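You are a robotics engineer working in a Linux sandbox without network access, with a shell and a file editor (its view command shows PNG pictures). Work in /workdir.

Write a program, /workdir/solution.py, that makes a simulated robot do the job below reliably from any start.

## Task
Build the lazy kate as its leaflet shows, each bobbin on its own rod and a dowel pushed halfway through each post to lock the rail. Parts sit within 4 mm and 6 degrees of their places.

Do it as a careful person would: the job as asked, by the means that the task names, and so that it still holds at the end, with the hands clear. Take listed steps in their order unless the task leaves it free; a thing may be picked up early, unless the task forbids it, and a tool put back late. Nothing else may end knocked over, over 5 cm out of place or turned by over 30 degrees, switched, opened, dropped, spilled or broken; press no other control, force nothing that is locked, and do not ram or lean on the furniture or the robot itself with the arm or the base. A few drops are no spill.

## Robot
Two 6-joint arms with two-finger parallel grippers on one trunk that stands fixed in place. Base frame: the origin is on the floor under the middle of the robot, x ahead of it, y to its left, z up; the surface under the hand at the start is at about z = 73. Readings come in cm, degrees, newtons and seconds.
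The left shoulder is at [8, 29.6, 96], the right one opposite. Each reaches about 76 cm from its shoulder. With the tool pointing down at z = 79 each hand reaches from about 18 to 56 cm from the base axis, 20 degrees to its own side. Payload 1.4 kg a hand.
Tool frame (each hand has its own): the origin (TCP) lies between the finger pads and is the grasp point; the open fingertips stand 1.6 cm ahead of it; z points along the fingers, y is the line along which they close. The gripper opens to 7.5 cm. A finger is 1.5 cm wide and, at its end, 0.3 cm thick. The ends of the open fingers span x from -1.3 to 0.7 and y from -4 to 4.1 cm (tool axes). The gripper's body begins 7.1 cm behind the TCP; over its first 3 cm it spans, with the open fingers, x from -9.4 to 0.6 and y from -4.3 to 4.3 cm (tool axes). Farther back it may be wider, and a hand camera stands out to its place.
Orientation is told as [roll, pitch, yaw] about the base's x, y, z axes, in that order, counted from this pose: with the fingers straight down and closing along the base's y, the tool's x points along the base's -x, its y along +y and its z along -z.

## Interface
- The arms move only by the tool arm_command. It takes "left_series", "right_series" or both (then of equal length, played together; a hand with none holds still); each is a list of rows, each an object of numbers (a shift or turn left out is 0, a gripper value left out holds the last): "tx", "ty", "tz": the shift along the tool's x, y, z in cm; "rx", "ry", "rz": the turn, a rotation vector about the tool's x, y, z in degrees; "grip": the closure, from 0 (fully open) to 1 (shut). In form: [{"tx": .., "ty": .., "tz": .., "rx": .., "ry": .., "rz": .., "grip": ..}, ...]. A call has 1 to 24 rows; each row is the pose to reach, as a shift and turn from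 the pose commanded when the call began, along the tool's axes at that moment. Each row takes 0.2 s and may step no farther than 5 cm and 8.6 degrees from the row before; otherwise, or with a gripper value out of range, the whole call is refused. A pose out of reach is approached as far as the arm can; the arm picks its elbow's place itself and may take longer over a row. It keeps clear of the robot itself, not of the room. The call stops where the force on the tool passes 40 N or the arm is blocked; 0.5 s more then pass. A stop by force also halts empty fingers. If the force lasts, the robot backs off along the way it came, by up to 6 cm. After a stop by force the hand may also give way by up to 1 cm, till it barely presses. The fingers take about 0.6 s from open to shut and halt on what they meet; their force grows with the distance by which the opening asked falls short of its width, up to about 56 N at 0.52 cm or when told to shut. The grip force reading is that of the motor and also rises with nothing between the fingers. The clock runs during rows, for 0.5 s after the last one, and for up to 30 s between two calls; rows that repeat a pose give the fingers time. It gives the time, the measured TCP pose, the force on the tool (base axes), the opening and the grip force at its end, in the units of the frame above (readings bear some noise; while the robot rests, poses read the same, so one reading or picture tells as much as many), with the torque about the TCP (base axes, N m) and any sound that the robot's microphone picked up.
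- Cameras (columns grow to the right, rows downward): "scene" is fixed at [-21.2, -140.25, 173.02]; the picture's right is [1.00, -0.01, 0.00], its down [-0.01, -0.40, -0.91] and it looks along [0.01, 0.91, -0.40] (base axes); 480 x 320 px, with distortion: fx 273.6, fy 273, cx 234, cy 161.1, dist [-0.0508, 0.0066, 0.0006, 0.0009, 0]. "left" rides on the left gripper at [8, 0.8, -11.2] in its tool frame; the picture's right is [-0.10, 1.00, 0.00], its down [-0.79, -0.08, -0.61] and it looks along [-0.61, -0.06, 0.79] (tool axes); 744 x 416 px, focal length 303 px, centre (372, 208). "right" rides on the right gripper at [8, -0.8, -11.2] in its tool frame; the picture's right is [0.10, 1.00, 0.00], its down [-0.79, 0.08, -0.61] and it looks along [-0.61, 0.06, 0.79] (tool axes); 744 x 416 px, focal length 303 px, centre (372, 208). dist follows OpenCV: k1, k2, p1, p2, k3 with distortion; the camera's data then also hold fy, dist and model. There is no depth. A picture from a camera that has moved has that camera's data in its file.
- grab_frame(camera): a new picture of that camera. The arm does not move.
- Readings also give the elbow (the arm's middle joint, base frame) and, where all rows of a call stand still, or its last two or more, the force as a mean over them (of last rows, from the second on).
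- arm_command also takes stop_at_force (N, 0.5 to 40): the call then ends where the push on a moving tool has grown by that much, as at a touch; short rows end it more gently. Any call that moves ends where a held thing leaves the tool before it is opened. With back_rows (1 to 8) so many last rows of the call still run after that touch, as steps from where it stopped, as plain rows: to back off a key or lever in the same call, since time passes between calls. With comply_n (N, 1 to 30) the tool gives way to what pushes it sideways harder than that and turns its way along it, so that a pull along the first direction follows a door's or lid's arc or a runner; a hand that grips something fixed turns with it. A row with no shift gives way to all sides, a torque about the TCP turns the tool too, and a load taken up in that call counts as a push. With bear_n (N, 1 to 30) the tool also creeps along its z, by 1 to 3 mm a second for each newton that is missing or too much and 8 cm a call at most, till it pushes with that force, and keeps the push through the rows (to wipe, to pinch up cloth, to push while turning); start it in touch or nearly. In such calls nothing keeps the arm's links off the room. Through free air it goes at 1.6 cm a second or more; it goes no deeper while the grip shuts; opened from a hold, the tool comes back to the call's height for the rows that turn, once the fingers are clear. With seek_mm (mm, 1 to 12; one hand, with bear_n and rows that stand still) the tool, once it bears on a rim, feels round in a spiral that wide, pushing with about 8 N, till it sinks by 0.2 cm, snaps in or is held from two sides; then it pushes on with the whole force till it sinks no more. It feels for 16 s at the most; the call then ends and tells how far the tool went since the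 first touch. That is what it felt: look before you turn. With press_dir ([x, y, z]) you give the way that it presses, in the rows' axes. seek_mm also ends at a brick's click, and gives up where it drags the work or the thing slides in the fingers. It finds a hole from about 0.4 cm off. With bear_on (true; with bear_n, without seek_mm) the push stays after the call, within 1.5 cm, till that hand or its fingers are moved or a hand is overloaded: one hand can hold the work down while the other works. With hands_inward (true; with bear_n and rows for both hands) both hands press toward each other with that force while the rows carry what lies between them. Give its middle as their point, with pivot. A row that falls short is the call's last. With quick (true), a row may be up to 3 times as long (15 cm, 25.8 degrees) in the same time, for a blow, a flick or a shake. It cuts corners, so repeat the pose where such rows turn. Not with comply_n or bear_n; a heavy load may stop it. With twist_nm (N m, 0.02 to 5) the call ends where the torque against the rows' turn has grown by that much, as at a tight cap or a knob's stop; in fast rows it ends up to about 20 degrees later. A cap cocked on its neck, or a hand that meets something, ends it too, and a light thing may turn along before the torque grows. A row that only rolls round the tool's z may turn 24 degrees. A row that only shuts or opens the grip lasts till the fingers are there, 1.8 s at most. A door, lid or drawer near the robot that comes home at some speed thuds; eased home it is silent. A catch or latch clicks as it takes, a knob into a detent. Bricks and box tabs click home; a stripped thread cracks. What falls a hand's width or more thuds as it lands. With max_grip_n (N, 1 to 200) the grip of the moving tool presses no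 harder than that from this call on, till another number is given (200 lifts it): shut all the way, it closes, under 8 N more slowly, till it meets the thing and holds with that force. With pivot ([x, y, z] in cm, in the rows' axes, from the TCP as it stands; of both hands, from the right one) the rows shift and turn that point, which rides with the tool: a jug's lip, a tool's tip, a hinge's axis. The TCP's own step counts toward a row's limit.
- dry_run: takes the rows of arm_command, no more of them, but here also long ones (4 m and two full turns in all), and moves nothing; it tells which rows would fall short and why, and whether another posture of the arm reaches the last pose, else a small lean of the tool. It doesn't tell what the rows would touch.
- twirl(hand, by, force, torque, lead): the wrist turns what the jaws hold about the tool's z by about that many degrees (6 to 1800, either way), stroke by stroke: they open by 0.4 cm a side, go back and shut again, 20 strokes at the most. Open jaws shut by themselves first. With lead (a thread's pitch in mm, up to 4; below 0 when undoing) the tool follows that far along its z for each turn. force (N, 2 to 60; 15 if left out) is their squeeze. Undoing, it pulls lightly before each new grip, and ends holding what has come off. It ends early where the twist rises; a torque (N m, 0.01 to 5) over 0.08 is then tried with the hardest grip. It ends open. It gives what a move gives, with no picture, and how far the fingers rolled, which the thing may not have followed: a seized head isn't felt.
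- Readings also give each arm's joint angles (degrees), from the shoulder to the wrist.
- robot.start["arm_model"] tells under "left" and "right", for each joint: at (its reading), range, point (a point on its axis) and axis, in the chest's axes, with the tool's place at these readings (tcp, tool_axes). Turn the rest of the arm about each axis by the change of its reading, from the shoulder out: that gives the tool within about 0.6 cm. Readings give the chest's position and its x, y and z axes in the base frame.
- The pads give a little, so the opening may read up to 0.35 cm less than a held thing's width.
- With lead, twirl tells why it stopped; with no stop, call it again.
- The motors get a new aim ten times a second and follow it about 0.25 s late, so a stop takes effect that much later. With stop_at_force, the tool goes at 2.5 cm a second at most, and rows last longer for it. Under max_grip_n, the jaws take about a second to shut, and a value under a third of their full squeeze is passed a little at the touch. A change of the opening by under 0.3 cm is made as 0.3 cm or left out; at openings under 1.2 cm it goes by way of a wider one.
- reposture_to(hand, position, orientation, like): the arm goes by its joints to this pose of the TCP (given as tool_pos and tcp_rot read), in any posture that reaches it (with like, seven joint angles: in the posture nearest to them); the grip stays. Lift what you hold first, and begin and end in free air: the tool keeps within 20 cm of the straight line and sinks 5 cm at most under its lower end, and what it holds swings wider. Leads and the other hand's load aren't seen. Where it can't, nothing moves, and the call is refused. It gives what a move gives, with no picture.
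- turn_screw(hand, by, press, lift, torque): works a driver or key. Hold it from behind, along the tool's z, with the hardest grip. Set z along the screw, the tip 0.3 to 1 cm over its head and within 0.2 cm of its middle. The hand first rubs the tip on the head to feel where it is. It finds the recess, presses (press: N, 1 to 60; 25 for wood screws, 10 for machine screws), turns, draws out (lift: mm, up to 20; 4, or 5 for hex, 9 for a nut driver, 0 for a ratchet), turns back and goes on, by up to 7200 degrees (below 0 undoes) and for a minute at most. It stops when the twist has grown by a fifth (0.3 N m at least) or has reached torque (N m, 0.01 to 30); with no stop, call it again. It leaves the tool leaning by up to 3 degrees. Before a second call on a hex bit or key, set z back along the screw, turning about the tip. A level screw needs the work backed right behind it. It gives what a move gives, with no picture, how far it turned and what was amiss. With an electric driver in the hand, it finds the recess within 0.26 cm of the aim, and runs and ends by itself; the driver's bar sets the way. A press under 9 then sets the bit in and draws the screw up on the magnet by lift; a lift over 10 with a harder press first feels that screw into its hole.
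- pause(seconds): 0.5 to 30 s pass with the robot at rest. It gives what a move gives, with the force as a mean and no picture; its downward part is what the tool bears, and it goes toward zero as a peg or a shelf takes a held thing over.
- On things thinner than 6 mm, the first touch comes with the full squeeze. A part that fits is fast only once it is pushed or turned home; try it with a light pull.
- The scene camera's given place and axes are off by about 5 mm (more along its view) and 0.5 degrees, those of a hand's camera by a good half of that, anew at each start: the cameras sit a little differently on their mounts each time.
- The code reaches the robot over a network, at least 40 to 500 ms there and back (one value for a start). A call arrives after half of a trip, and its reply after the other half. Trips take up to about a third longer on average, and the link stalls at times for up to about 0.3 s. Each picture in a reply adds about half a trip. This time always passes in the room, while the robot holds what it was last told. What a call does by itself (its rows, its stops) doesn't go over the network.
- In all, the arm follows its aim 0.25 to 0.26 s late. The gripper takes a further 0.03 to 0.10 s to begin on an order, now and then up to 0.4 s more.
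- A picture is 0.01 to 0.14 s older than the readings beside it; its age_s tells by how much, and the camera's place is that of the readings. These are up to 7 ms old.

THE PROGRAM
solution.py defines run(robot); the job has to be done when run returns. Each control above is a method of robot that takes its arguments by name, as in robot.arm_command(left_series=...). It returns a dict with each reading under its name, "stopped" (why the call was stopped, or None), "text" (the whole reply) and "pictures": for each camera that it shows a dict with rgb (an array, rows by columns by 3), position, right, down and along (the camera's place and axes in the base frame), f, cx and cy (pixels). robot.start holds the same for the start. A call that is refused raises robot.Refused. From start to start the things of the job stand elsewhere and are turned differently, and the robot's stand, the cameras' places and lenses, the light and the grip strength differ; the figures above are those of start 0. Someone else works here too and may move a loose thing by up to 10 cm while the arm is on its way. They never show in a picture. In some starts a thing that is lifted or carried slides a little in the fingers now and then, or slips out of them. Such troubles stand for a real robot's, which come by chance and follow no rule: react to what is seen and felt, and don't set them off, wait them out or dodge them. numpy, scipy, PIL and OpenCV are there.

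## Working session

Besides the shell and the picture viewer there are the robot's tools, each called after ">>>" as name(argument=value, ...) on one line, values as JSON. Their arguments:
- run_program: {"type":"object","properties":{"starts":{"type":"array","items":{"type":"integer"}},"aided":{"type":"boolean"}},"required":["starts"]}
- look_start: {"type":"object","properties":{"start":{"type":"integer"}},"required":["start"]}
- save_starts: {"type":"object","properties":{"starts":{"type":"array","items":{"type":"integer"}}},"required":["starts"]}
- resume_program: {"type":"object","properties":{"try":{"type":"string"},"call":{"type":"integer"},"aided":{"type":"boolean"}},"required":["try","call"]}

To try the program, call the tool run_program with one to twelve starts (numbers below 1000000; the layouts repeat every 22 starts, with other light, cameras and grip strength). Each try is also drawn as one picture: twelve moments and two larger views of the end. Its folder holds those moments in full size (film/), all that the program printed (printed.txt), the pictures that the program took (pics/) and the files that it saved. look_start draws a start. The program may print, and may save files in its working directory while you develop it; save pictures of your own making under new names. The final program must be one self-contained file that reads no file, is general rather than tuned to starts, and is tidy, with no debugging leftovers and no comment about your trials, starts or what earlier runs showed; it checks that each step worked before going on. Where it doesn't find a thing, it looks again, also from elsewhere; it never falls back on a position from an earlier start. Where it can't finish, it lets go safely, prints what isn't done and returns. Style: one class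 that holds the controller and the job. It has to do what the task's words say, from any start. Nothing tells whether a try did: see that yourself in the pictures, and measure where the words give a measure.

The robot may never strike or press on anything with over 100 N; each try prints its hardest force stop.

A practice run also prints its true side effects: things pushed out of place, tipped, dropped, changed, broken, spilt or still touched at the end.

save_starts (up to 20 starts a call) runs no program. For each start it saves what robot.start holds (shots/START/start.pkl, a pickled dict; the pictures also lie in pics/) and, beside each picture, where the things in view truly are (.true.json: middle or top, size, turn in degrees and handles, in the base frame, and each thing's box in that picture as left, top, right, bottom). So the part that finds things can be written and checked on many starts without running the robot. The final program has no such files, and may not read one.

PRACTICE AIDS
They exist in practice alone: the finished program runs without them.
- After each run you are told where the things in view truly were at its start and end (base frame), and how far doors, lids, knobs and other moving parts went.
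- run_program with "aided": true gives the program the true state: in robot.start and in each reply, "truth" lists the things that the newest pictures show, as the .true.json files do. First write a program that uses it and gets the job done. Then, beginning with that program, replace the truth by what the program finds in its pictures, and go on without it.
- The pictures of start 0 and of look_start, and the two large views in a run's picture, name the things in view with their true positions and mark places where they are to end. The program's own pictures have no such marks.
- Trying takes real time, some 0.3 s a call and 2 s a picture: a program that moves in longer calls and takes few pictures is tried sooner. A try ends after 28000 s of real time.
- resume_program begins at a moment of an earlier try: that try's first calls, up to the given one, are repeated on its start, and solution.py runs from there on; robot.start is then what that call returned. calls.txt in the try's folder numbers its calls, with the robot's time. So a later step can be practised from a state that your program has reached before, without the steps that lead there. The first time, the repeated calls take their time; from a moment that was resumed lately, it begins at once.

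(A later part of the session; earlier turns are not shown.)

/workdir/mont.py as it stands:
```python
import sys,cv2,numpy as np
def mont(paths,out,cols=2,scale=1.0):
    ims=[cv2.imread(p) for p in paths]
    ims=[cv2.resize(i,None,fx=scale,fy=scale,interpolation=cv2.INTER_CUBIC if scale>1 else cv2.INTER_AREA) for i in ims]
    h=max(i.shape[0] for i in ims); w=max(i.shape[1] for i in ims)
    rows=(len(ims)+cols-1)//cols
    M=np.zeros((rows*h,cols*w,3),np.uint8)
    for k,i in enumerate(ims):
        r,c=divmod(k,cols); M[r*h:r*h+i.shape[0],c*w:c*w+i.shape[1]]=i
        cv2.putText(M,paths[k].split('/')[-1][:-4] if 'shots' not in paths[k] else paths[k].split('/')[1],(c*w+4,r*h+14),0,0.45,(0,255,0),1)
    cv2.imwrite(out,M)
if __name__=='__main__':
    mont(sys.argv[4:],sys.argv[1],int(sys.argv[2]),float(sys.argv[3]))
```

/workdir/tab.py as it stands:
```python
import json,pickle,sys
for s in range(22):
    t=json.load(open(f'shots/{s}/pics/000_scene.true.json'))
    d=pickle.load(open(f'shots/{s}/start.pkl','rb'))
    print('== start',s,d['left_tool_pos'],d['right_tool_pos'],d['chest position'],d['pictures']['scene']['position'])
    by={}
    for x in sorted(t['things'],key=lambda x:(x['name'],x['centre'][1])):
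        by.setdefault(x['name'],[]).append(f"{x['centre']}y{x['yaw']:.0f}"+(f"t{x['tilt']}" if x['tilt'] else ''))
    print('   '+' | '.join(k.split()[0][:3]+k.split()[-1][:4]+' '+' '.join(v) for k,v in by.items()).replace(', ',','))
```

View /workdir/v/a.png

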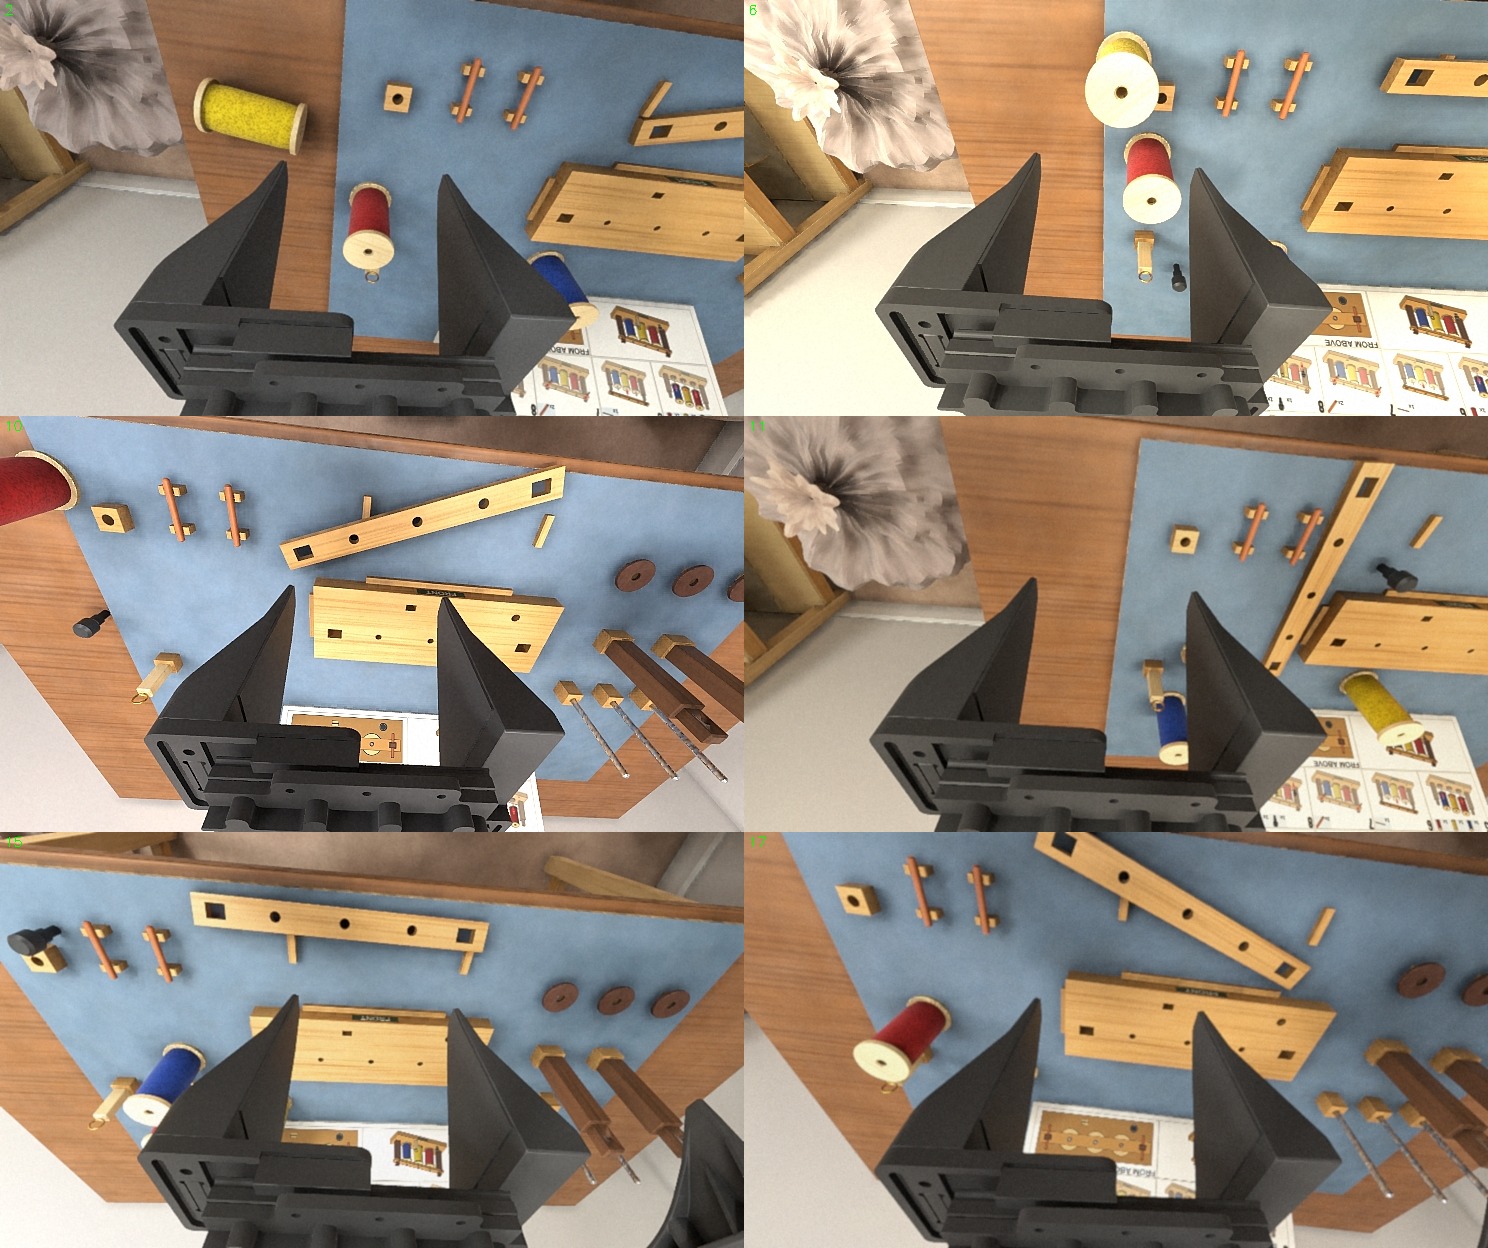

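View /workdir/v/b.png

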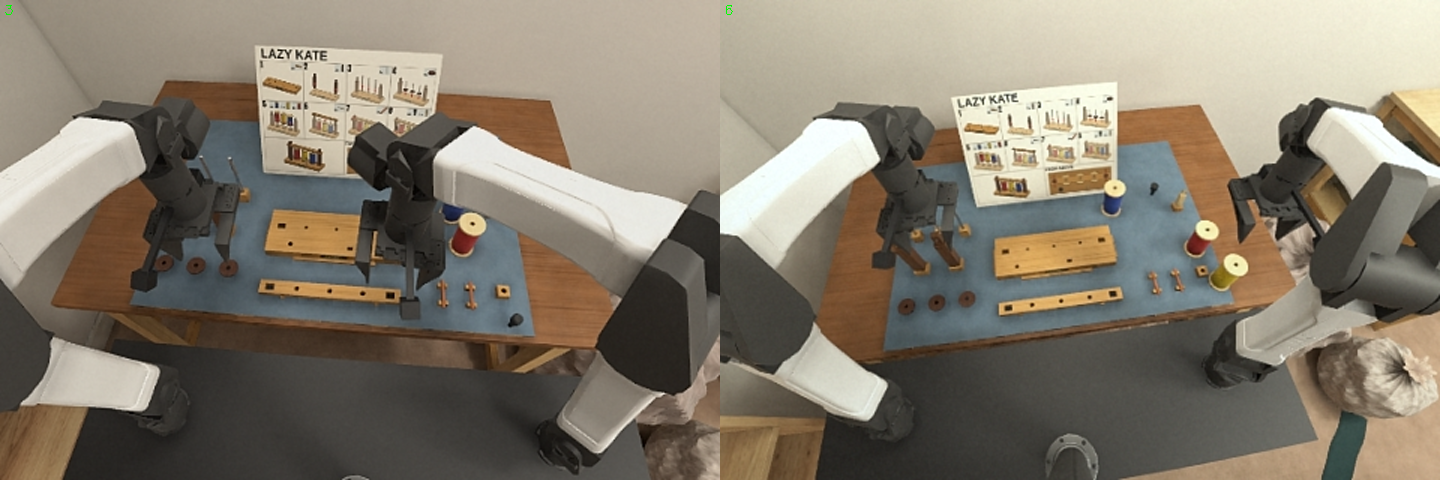

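```bash
cd /workdir; cat > lib0.py <<'E'
import numpy as np, time, pickle, cv2
from scipy.spatial.transform import Rotation as Rot
R0=np.diag([-1.,1,-1])
def rpy(r,p,y): return Rot.from_euler('xyz',[r,p,y],degrees=True).as_matrix()@R0
def to_rpy(R): return Rot.from_matrix(R@R0).as_euler('xyz',degrees=True)
class X:
    def __init__(s,robot):
        s.r=robot; s.last=robot.start; s.cmd={}; s.log=[]; s.n=0
        for h in('left','right'): s.sync(h)
    def meas(s,h): return np.array(s.last[h+'_tool_pos'],float),rpy(*s.last[h+'_tcp_rot'])
    def sync(s,h): s.cmd[h]=s.meas(h)
    def rec(s,kind,rep):
        s.log.append((kind,{k:v for k,v in rep.items() if k!='pictures'},{h:(s.cmd[h][0].copy(),s.cmd[h][1].copy()) for h in s.cmd},{c:{a:b for a,b in p.items() if a!='rgb'} for c,p in rep.get('pictures',{}).items()}))
    def move(s,h,p,R=None,grip=None,step=3.0,turn=7.0,hold=0,show=True,**kw):
        p0,Ra=s.cmd[h]; p=np.array(p,float); R=Ra if R is None else R
        d=Ra.T@(p-p0); w=Rot.from_matrix(Ra.T@R).as_rotvec(degrees=True)
        n=max(1,int(np.ceil(max(np.linalg.norm(d)/step,np.linalg.norm(w)/turn))))
        if n+hold>24:
            s.move(h,(p0+p)/2,Ra@Rot.from_rotvec(w/2,degrees=True).as_matrix(),grip,step,turn,0,False,**kw)
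            return s.move(h,p,R,grip,step,turn,hold,show,**kw)
        rows=[]
        for i in list(range(1,n+1))+[n]*hold:
            row=dict(zip(('tx','ty','tz','rx','ry','rz'),[float(v) for v in np.r_[d,w]*i/n]))
            if grip is not None: row['grip']=grip
            rows.append(row)
        s.last=s.r.arm_command(**{h+'_series':rows},**kw)
        s.cmd[h]=(p,R); s.rec('move',s.last)
        if show: s.show(h)
        return s.last
    def show(s,h):
        m,Rm=s.meas(h); p,R=s.cmd[h]
        print(f"t={s.last['time']} {h} cmd {p.round(2)} {to_rpy(R).round(1)} err {(m-p).round(2)} {Rot.from_matrix(Rm@R.T).as_rotvec(degrees=True).round(1)} F {s.last[h+'_wrist_force']} gap {s.last[h+'_finger_gap']} q {s.last[h+'_joint angles']} stop {s.last['stopped']} pics {list(s.last.get('pictures',{}))}")
    def snap(s,c,name=None):
        rep=s.r.grab_frame(camera=c); s.rec('snap',rep); return rep
    def save(s): pickle.dump(s.log,open('log.pkl','wb'))
E
cat lib0.py > solution.py; cat >> solution.py <<'E'
def run(robot):
    x=X(robot)
    r=x.move('right',[30,0,102],rpy(0,0,0)); print(r['text']); print(r.keys())
    r=x.snap('right'); print(r['text']); print(r.keys())
    x.move('right',[40,6,102],rpy(0,-45,10)); x.snap('right')
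    x.move('right',[50,8,102],rpy(0,-45,10)); x.snap('right')
    x.move('right',[55,8,104],rpy(0,-55,10)); x.snap('right')
    x.move('right',[55,8,96],rpy(0,-50,10)); x.snap('right')
    x.move('right',[55,8,90],rpy(0,-40,10)); x.snap('right')
    x.save()
E
```

```text
(no output)
```

>>> run_program(starts=[0], aided=true)

```text
start 0: the program ran to its end; ended at 10 s after 12 calls; force stops 0; side effects: none; picture: runs/004_start0/film.png
truly, at the start (base frame, cm): steel bobbin rod middle [56.5, 45.0, 81.4], turned -90.0 degrees; leather brake washer middle [36.5, 46.0, 74.9], turned -90.0 degrees; red plying bobbin middle [66.3, -20.8, 78.9], turned -77.0 degrees; steel bobbin rod middle [56.5, 38.5, 81.4], turned -90.0 degrees; leather brake washer middle [36.5, 38.5, 74.9], turned -90.0 degrees; yellow plying bobbin middle [59.4, -11.7, 78.9], turned 57.0 degrees; steel bobbin rod middle [56.5, 32.0, 81.4], turned -90.0 degrees; leather brake washer middle [36.5, 31.0, 74.9], turned -90.0 degrees; blue plying bobbin middle [50.0, -17.8, 78.9], turned 162.0 degrees; end post middle [46.5, 43.0, 82.3], turned -90.0 degrees; locking dowel middle [34.0, -16.0, 75.4], turned -90.0 degrees; end post middle [46.5, 34.0, 82.3], turned -90.0 degrees; locking dowel middle [34.0, -22.0, 75.4], turned -90.0 degrees; top rail middle [32.5, 8.0, 75.3], turned -90.0 degrees; wooden yarn guide middle [56.5, -29.0, 78.3], turned -90.0 degrees; black tension peg middle [44.3, -31.5, 76.2], turned 7.0 degrees
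truly, at the end (base frame, cm): leather brake washer middle [36.5, 46.0, 74.9], turned -90.0 degrees; red plying bobbin middle [66.3, -20.8, 78.9], turned -77.0 degrees; steel bobbin rod middle [56.5, 38.5, 81.4], turned -90.0 degrees; leather brake washer middle [36.5, 38.5, 74.9], turned -90.0 degrees; yellow plying bobbin middle [59.4, -11.7, 78.9], turned 57.0 degrees; steel bobbin rod middle [56.5, 32.0, 81.4], turned -90.0 degrees; leather brake washer middle [36.5, 31.0, 74.9], turned -90.0 degrees; blue plying bobbin middle [50.0, -17.8, 78.9], turned 162.0 degrees; end post middle [46.5, 43.0, 82.3], turned -90.0 degrees; locking dowel middle [34.0, -16.0, 75.4], turned -90.0 degrees; end post middle [46.5, 34.0, 82.3], turned -90.0 degrees; locking dowel middle [34.0, -22.0, 75.4], turned -90.0 degrees; top rail middle [32.5, 8.0, 75.3], turned -90.0 degrees; wooden yarn guide middle [56.5, -29.0, 78.3], turned -90.0 degrees; black tension peg middle [44.3, -31.5, 76.2], turned 7.0 degrees; blue work board middle [55.5, 8.0, 74.9], turned -90.0 degrees
 cmd [ 30.   0. 102.] [0. 0. 0.] err [-1.1   0.04 -2.3 ] [ 0.6 -0.1  0. ] F [-3.7, -3.6, -2.8] gap 7.5 q [47.6, 31.2, 0.0, 60.8, 87.5, 89.6, 47.6] stop None pics []
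time: 1.0
left_tool_pos: [31.49, 23.95, 99.3]
left_tcp_rot: [0.2, -0.2, -0.3]
left_wrist_force: [-1.1, 0.2, -0.1]
left_moment: [-0.01, 0.02, 0.0]
left_finger_gap: 7.5
left_grip_force: 0.0
left_joint angles: [11.6, 7.0, 0.0, 94.1, 78.7, 90.2, 11.3]
left_elbow: [11.11, 28.89, 122.21]
right_tool_pos: [28.9, 0.04, 99.7]
right_tcp_rot: [0.6, -0.1, 0.0]
right_wrist_force: [-3.7, -3.6, -2.8]
right_moment: [0.02, -0.04, -0.03]
right_finger_gap: 7.5
right_grip_force: 0.1
right_joint angles: [47.6, 31.2, 0.0, 60.8, 87.5, 89.6, 47.6]
right_elbow: [16.6, -18.4, 118.62]
right hand out of reach, approached as far as the arm can: row 2 (row 2: joint 4 at its end (1 is at the shoulder); short by 0.4 cm and 0.0 degrees)
right joints allow a turn about the tool's z of: [70.0, -10.0]
chest position: [-0.02, -0.0, 95.99]
chest axes: [[1.0, 0.0, 0.0], [0.0, 1.0, 0.0], [0.0, 0.0, 1.0]]
dict_keys(['stopped', 'text', 'time', 'left_tool_pos', 'left_tcp_rot', 'left_wrist_force', 'left_moment', 'left_finger_gap', 'left_grip_force', 'left_joint angles', 'left_elbow', 'right_tool_pos', 'right_tcp_rot', 'right_wrist_force', 'right_moment', 'right_finger_gap', 'right_grip_force', 'right_joint angles', 'right_elbow', 'right hand out of reach, approached as far as the arm can', "right joints allow a turn about the tool's z of", 'chest position', 'chest axes', 'truth', 'pictures'])
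taken
dict_keys(['stopped', 'text', 'taken', 'truth', 'pictures'])
t=3.3 right cmd [ 40.   6. 102.] [  0. -45.  10.] err [-1.09 -0.15 -2.31] [0.6 0.5 0. ] F [3.2, 4.2, 1.3] gap 7.5 q [54.3, 23.6, 0.0, 79.2, 41.7, 119.0, 35.1] stop None pics []
t=5.0 right cmd [ 50.   8. 102.] [  0. -45.  10.] err [-0.93 -0.16 -1.87] [ 0.8 -0.4 -0.3] F [-5.5, -5.8, -2.9] gap 7.5 q [46.4, 45.1, 0.0, 44.9, 50.4, 114.7, 28.0] stop None pics []
t=6.4 right cmd [ 55.   8. 104.] [  0. -55.  10.] err [-1.31 -0.11 -1.96] [0.6 0.1 0.4] F [2.6, 3.2, 2.3] gap 7.5 q [44.1, 46.2, 0.0, 44.7, 39.1, 116.7, 21.4] stop None pics []
t=7.9 right cmd [55.  8. 96.] [  0. -50.  10.] err [-0.95 -0.36 -1.83] [-0.2 -0.1  0.2] F [-6.1, -6.3, -1.6] gap 7.5 q [43.2, 49.4, 0.0, 53.8, 31.8, 114.9, 22.5] stop None pics []
t=9.4 right cmd [55.  8. 90.] [ -0. -40.  10.] err [-0.84 -0.14 -1.87] [ 0.1 -0.6  0.4] F [-7.6, -6.0, -1.0] gap 7.5 q [41.8, 61.3, 0.0, 40.4, 42.1, 109.9, 24.9] stop None pics []
```

```bash
cd /workdir; ls runs/004_start0 runs/004_start0/pics runs/004_start0/film; cat runs/004_start0/calls.txt | cut -c1-200; python3 mont.py v/a.png 2 1 runs/004_start0/pics/*_right.png
```

```text
runs/004_start0:
calls.txt
film
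film.png
log.pkl
pics
printed.txt
solution.py

runs/004_start0/film:
00_0s.png
01_0s.png
02_0s.png
03_5s.png
04_5s.png
05_5s.png
06_5s.png
07_5s.png
08_5s.png
09_10s.png
10_10s.png
11_10s.png

runs/004_start0/pics:
000_left.json
000_left.png
000_right.json
000_right.png
000_scene.json
000_scene.png
002_right.json
002_right.png
004_right.json
004_right.png
007_right.json
007_right.png
009_right.json
009_right.png
011_right.json
011_right.png
013_right.json
013_right.png
1 1.0 s arm_command
2 1.2 s grab_frame
3 3.3 s arm_command
4 3.5 s grab_frame
5 5.0 s arm_command
6 5.2 s grab_frame
7 6.4 s arm_command
8 6.5 s grab_frame
9 7.9 s arm_command
10 8.0 s grab_frame
11 9.4 s arm_command
12 9.5 s grab_frame
```

View /workdir/v/a.png

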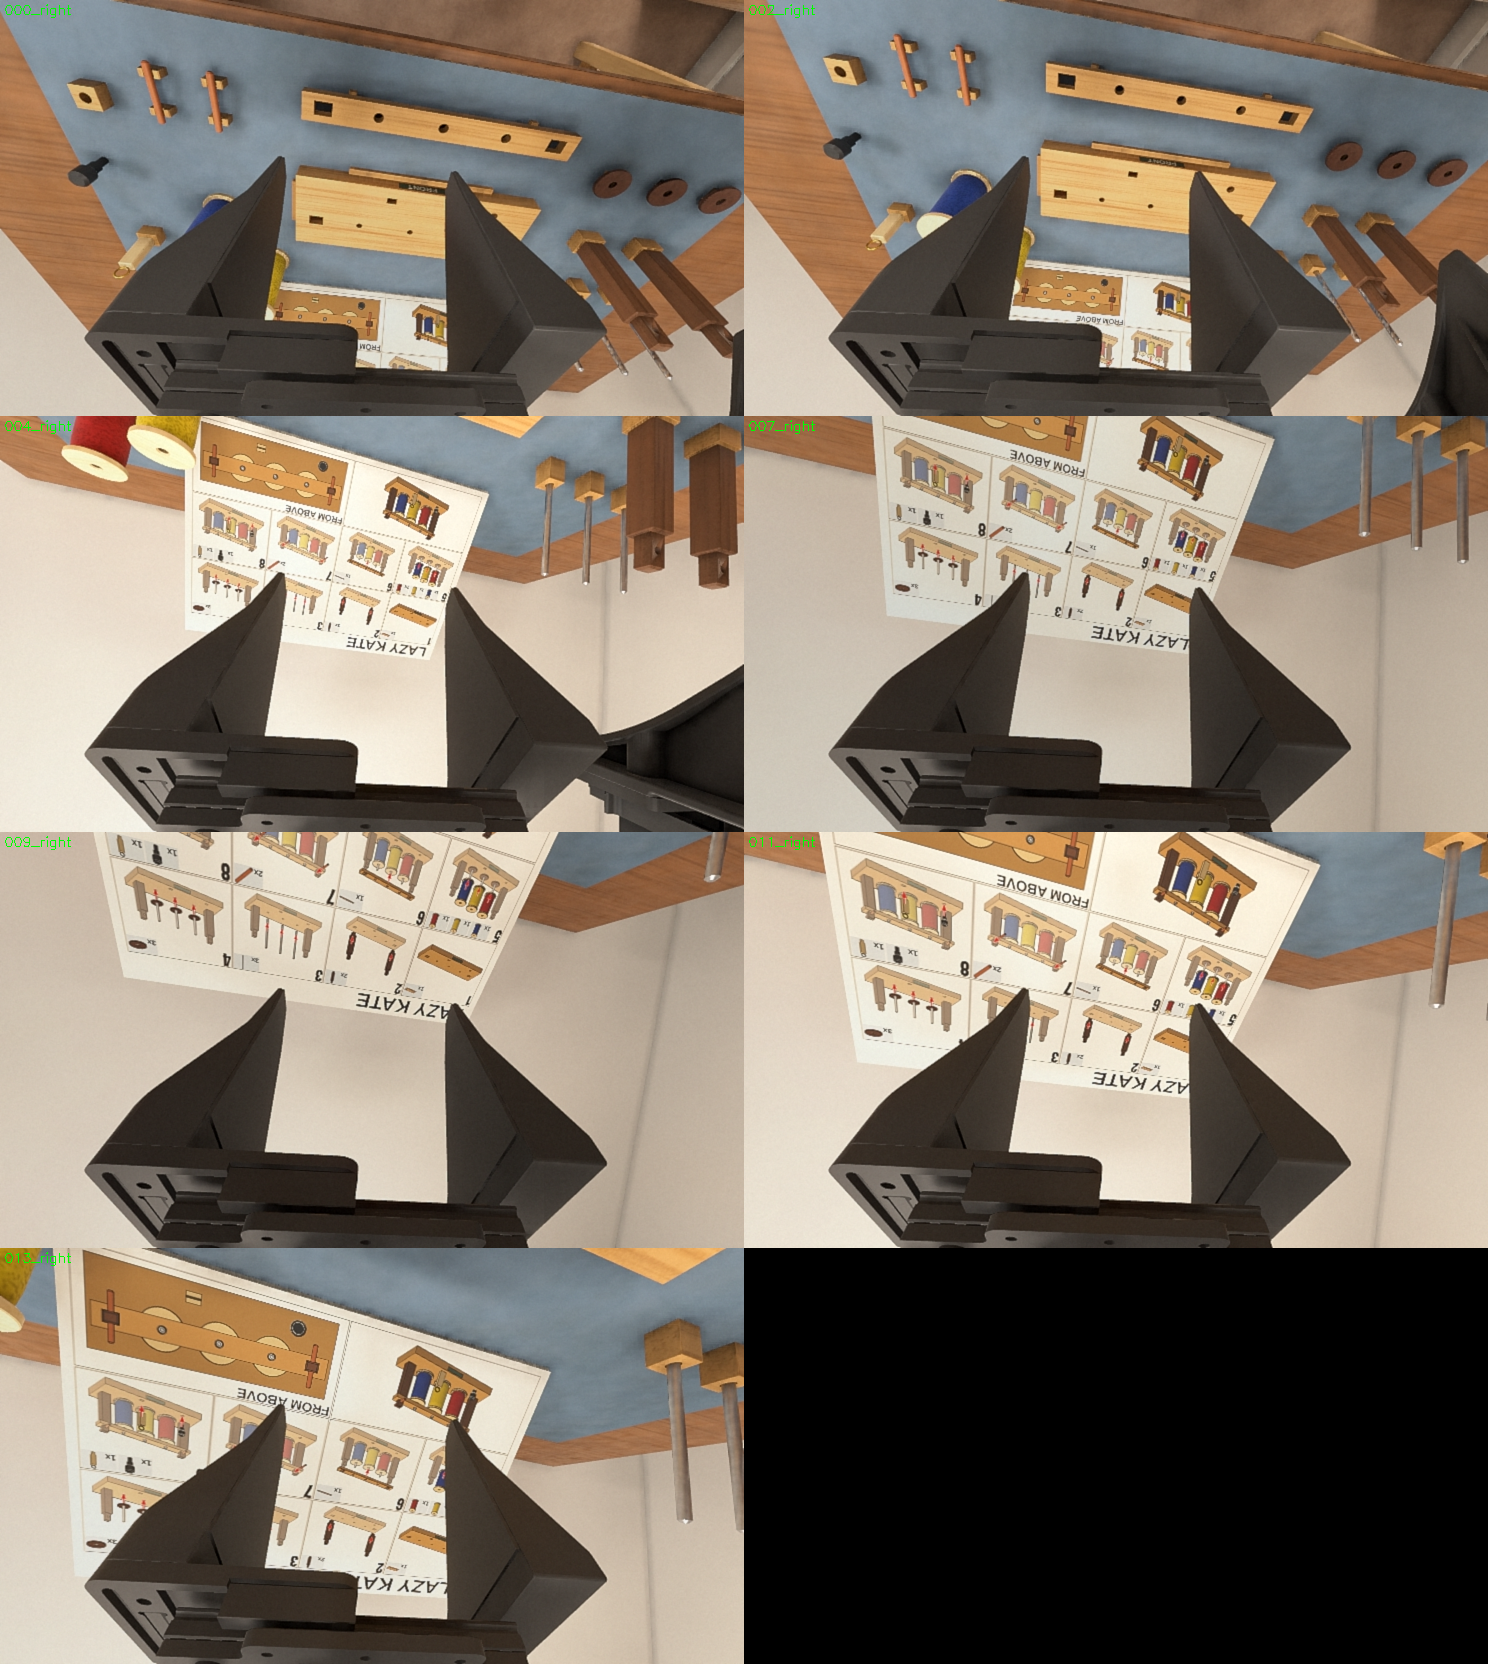

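View /workdir/runs/004_start0/film.png

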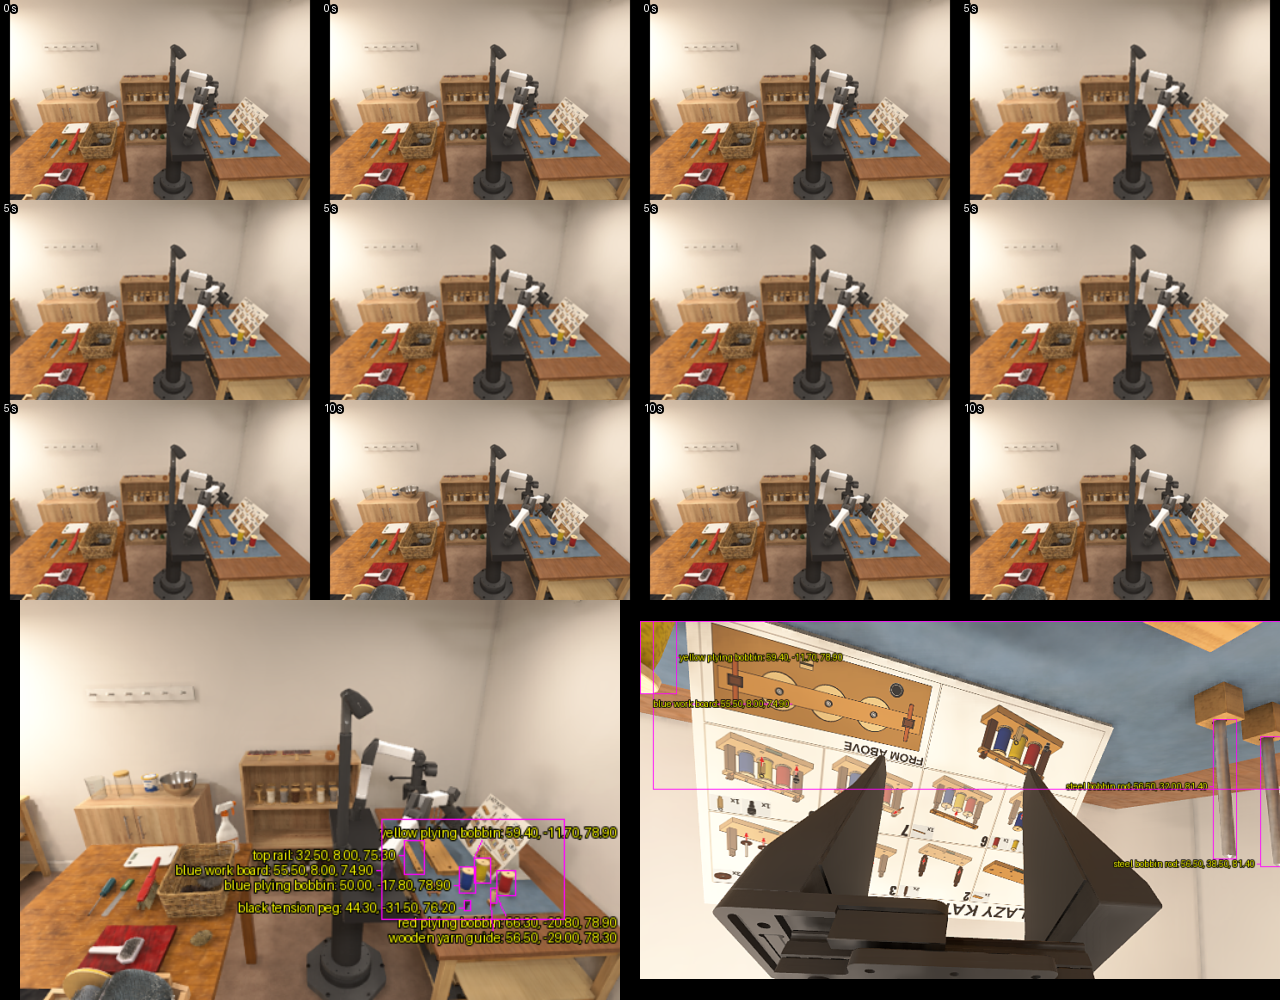

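```bash
cd /workdir; python3 -c "
import cv2,numpy as np
a=cv2.imread('runs/004_start0/pics/013_right.png')[::-1,::-1]; b=cv2.imread('runs/004_start0/pics/011_right.png')[::-1,::-1]
a=cv2.resize(a[150:416,180:700],None,fx=2.8,fy=2.8,interpolation=cv2.INTER_CUBIC); b=cv2.resize(b[170:416,160:680],None,fx=2.8,fy=2.8,interpolation=cv2.INTER_CUBIC)
cv2.imwrite('v/a.png',np.vstack([b,a]))"; python3 -c "
import pickle
L=pickle.load(open('/workdir/runs/004_start0/log.pkl','rb'))
seen={}
for k,r,c,p in L:
    for t in r.get('truth',[]):
        seen[t['name']]=t
for t in seen.values(): print(t)
print(L[1][3])
"
```

```text
{'name': 'steel bobbin rod', 'centre': [56.5, 32.0, 81.4], 'size': [0.8, 0.8, 15.0], 'yaw': -90.0, 'tilt': 0, 'foot_top_z': [73.9, 88.9]}
{'name': 'leather brake washer', 'centre': [36.5, 31.0, 74.9], 'size': [4.2, 4.0, 0.5], 'yaw': -90.0, 'tilt': 0, 'foot_top_z': [74.7, 75.2]}
{'name': 'red plying bobbin', 'centre': [66.3, -20.8, 78.9], 'size': [5.6, 5.3, 10.0], 'yaw': -77.0, 'tilt': 0, 'foot_top_z': [73.9, 83.9]}
{'name': 'yellow plying bobbin', 'centre': [59.4, -11.7, 78.9], 'size': [5.6, 5.3, 10.0], 'yaw': 57.0, 'tilt': 0, 'foot_top_z': [73.9, 83.9]}
{'name': 'blue plying bobbin', 'centre': [50.0, -17.8, 78.9], 'size': [5.6, 5.3, 10.0], 'yaw': 162.0, 'tilt': 0, 'foot_top_z': [73.9, 83.9]}
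{'name': 'end post', 'centre': [46.5, 34.0, 82.3], 'size': [2.8, 2.4, 16.4], 'yaw': -90.0, 'tilt': 0, 'foot_top_z': [74.1, 90.5]}
{'name': 'locking dowel', 'centre': [34.0, -22.0, 75.4], 'size': [0.7, 6.4, 0.7], 'yaw': -90.0, 'tilt': 0, 'foot_top_z': [75.1, 75.8]}
{'name': 'top rail', 'centre': [32.5, 8.0, 75.3], 'size': [30.0, 3.0, 1.2], 'yaw': -90.0, 'tilt': 0, 'foot_top_z': [74.7, 75.9]}
{'name': 'wooden yarn guide', 'centre': [56.5, -29.0, 78.3], 'size': [1.9, 1.4, 8.5], 'yaw': -90.0, 'tilt': 0, 'foot_top_z': [74.1, 82.6]}
{'name': 'black tension peg', 'centre': [44.3, -31.5, 76.2], 'size': [2.2, 2.2, 4.7], 'yaw': 7.0, 'tilt': 0, 'foot_top_z': [73.9, 78.6]}
{'name': 'lazy kate base', 'centre': [46.5, 8.0, 75.1], 'size': [31.0, 11.2, 2.4], 'yaw': -90.0, 'tilt': 0, 'foot_top_z': [73.9, 76.3]}
{'name': 'lazy kate leaflet', 'centre': [74.6, 8.0, 87.2], 'size': [42.0, 19.3, 26.5], 'yaw': -90.0, 'tilt': 0, 'foot_top_z': [73.9, 100.4]}
{'name': 'blue work board', 'centre': [55.5, 8.0, 74.9], 'size': [86.0, 58.0, 3.9], 'yaw': -90.0, 'tilt': 0, 'foot_top_z': [73.0, 76.9]}
{'right': {'position': array([ 20.82,  -0.88, 110.85]), 'right': array([-0.097 ,  0.9952,  0.0112]), 'down': array([0.7866, 0.0698, 0.6136]), 'along': array([ 0.6099,  0.0683, -0.7896]), 'f': 302.9, 'cx': 372.0, 'cy': 208.0, 'age_s': 0.027}}
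```

View /workdir/v/a.png

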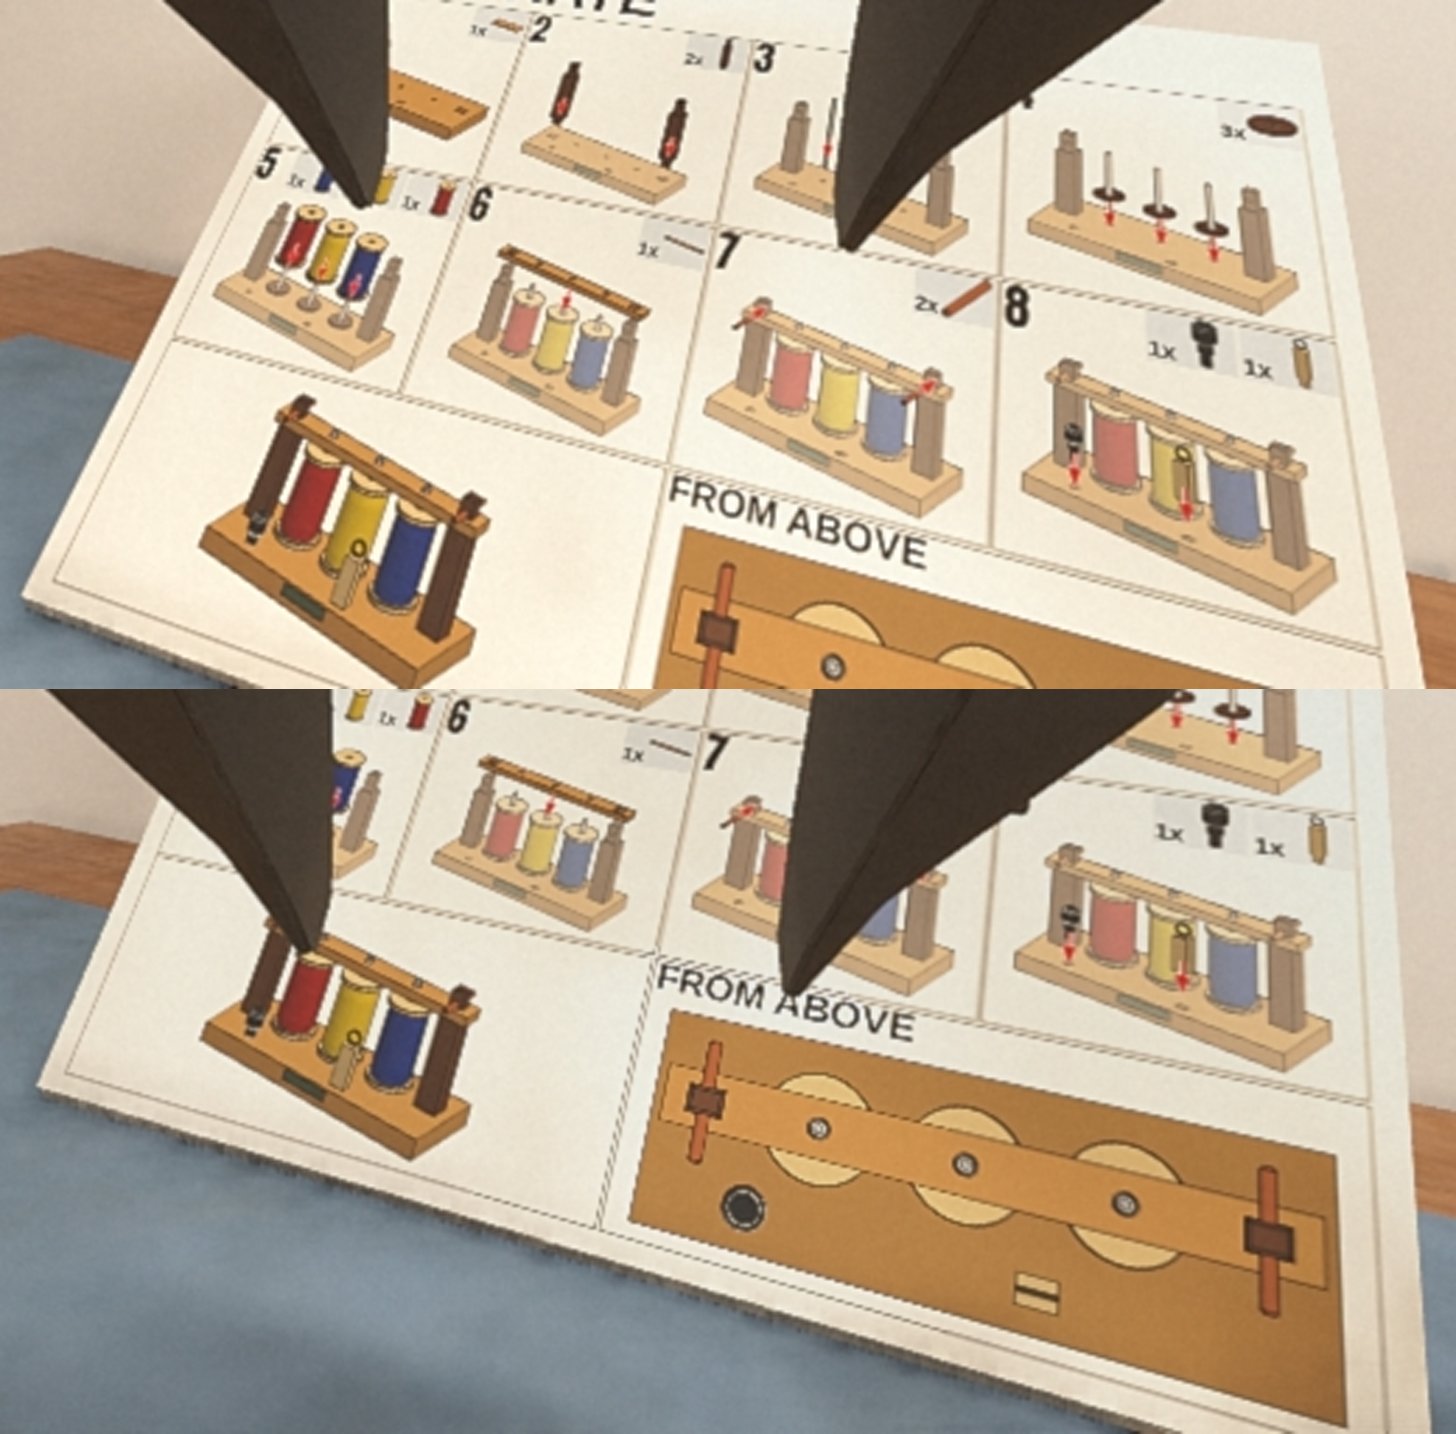

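```bash
cd /workdir
cat > kin0.py <<'E'
import pickle,numpy as np
from scipy.spatial.transform import Rotation as Rot
from lib0 import rpy,to_rpy
np.set_printoptions(precision=3,suppress=True,linewidth=150)
J=[0,1,3,4,5,6]
class Arm:
    def __init__(s,m,chest=np.array([0,0,96.])):
        s.at=np.array(m['at'])[J]; s.rng=np.array(m['range'])[J]; s.pt=np.array(m['point'])[J]+chest; s.ax=np.array(m['axis'])[J]; s.ax/=np.linalg.norm(s.ax,axis=1)[:,None]
        s.tcp=np.array(m['tcp'])+chest; s.R=Rot.from_matrix(np.array(m['tool_axes']).T).as_matrix()
    def fk(s,q):
        R=np.eye(3);t=np.zeros(3);P=[];A=[]
        for i in range(6):
            P.append(R@s.pt[i]+t);A.append(R@s.ax[i])
            Ri=Rot.from_rotvec(s.ax[i]*np.radians(q[i]-s.at[i])).as_matrix()
            t=t+R@(s.pt[i]-Ri@s.pt[i]);R=R@Ri
        return R@s.tcp+t,R@s.R,np.array(P),np.array(A)
    def ik(s,p,R,q=None):
        q=s.at.copy() if q is None else np.array(q,float)
        for it in range(60):
            pp,RR,P,A=s.fk(q)
            e=np.r_[p-pp,20*Rot.from_matrix(R@RR.T).as_rotvec()]
            if np.linalg.norm(e)<1e-3:break
            Jm=np.vstack([np.cross(A,pp-P).T,20*A.T])
            dq=np.degrees(np.linalg.solve(Jm.T@Jm+0.5*np.eye(6),Jm.T@e))
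            dq*=min(1,20/np.abs(dq).max())
            q=np.clip(q+dq,s.rng[:,0],s.rng[:,1])
        return q,np.linalg.norm(e)
if __name__=='__main__':
    d=pickle.load(open('shots/0/start.pkl','rb'))
    for st in (0,2,6):
      dd=pickle.load(open(f'shots/{st}/start.pkl','rb'))
      for h in('left','right'):
        a=Arm(dd['arm_model'][h]); p,R,P,A=a.fk([0,0,90,90,90,0]); print(h,p,to_rpy(R));
        if st==0: print(P,A)
    a=Arm(d['arm_model']['right'])
    L=pickle.load(open('runs/004_start0/log.pkl','rb'))
    for k,r,c,p in L:
        if k=='move':
            q=np.array(r['right_joint angles'])[J]; pp,R,_,_=a.fk(q); print(pp-r['right_tool_pos'],to_rpy(R)-r['right_tcp_rot'])
    for pitch in(0,-15,-30,-45,-60,-90):
        print('pitch',pitch)
        for z in(76,80,85,90,95,100,105,110):
            ok=[r for r in range(10,85,1) if a.ik(np.array([6+r,-30,z]),rpy(0,pitch,0),[0,20,80,60,90,0])[1]<0.05]
            print('  z',z,(ok[0],ok[-1]) if ok else None,end='')
        print()
E
python3 kin0.py
```

```text
left [ 28.098  30.001 104.37 ] [ 0.004 -0.002 -0.007]
[[  6.     30.     91.91 ]
 [  8.     30.002  96.   ]
 [  7.998  29.992 122.399]
 [ 32.504  29.996 128.397]
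 [ 36.447  30.001 120.998]
 [ 32.497  29.997 117.467]] [[ 0.  0. -1.]
 [-0.  1.  0.]
 [-0.  1. -0.]
 [-0.  1. -0.]
 [ 1.  0.  0.]
 [-0. -0.  1.]]
right [ 28.098 -30.    104.369] [-0.002 -0.012  0.005]
[[  6.    -30.     91.91 ]
 [  7.999 -29.992  96.   ]
 [  8.002 -29.996 122.404]
 [ 32.494 -30.    128.404]
 [ 36.451 -29.998 121.003]
 [ 32.494 -29.997 117.474]] [[ 0.  0.  1.]
 [-0.  1.  0.]
 [-0.  1.  0.]
 [-0.  1.  0.]
 [-1. -0. -0.]
 [ 0. -0. -1.]]
left [ 28.105  29.998 104.371] [ 0.004 -0.    -0.001]
right [ 28.099 -30.001 104.368] [-0.001  0.011  0.   ]
left [ 28.099  30.001 104.364] [ 0.002 -0.003 -0.003]
right [ 28.107 -29.995 104.37 ] [ 0.003 -0.001 -0.   ]
[-0.025  0.003 -0.011] [0.045 0.048 0.007]
[ 0.034 -0.028 -0.027] [-0.009 -0.002 -0.029]
[-0.016  0.017  0.02 ] [ 0.13  -0.069 -0.029]
[ 0.041 -0.041 -0.061] [-0.036  0.043  0.018]
[ 0.014 -0.013 -0.016] [ 0.006 -0.015 -0.065]
[ 0.017 -0.039 -0.002] [-0.032 -0.055 -0.049]
pitch 0
  z 76 (10, 49)  z 80 (10, 48)  z 85 (10, 47)  z 90 (10, 45)  z 95 (10, 41)  z 100 (10, 35)  z 105 None  z 110 None
pitch -15
  z 76 (12, 55)  z 80 (10, 54)  z 85 (10, 53)  z 90 (10, 52)  z 95 (10, 50)  z 100 (10, 46)  z 105 (12, 41)  z 110 None
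pitch -30
  z 76 (19, 61)  z 80 (15, 61)  z 85 (10, 60)  z 90 (10, 59)  z 95 (10, 56)  z 100 (10, 54)  z 105 (10, 50)  z 110 (12, 46)
pitch -45
  z 76 (25, 67)  z 80 (24, 67)  z 85 (14, 66)  z 90 (11, 65)  z 95 (10, 63)  z 100 (10, 61)  z 105 (10, 58)  z 110 (10, 54)
pitch -60
  z 76 (32, 72)  z 80 (30, 72)  z 85 (28, 72)  z 90 (18, 71)  z 95 (16, 70)  z 100 (11, 68)  z 105 (10, 65)  z 110 (10, 62)
pitch -90
  z 76 (58, 75)  z 80 (57, 76)  z 85 (53, 77)  z 90 (47, 77)  z 95 (34, 77)  z 100 (24, 77)  z 105 (22, 75)  z 110 (18, 74)
```

```bash
cd /workdir; cat lib0.py > solution.py; sed -n '/^J=/,/^if __name__/p' kin0.py | head -n -1 >> solution.py; cat >> solution.py <<'E'
np.set_printoptions(precision=2,suppress=True,linewidth=150)
def run(robot):
    x=X(robot); h='right'; a=Arm(robot.start['arm_model'][h])
    def q(): return np.array(x.last[h+'_joint angles'])[J]
    def qm(): return a.ik(*x.meas(h),q())[0]
    def rep(tag):
        qc=a.ik(*x.cmd[h],q())[0]; p,R,P,A=a.fk(q())
        Jm=np.vstack([np.cross(A,p-P).T/100,A.T]); tau=Jm.T@np.r_[x.last[h+'_wrist_force'],x.last[h+'_moment']]
        print(tag,'q-qc',qm()-qc,'dp',x.meas(h)[0]-x.cmd[h][0],'tau',tau)
    p=[45,-10,95];R=rpy(0,-35,25)
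    x.last=robot.reposture_to(hand=h,position=p,orientation=list(to_rpy(R))); x.cmd[h]=(np.array(p,float),R); print(x.last['text']); rep('repo')
    x.last=robot.pause(seconds=2); rep('pause')
    x.last=robot.pause(seconds=10); rep('pause')
    q0=a.ik(*x.cmd[h],q())[0]
    for j in range(6):
        for d in (3,3.3,3.0,2.6,2.2,1.8,1.4,1.0,-3,0):
            qq=q0.copy(); qq[j]+=d; pp,RR,_,_=a.fk(qq)
            x.move(h,pp,RR,show=False,hold=1); rep(f'j{j} {d:4}')
    x.save()
E
```

```text
(no output)
```

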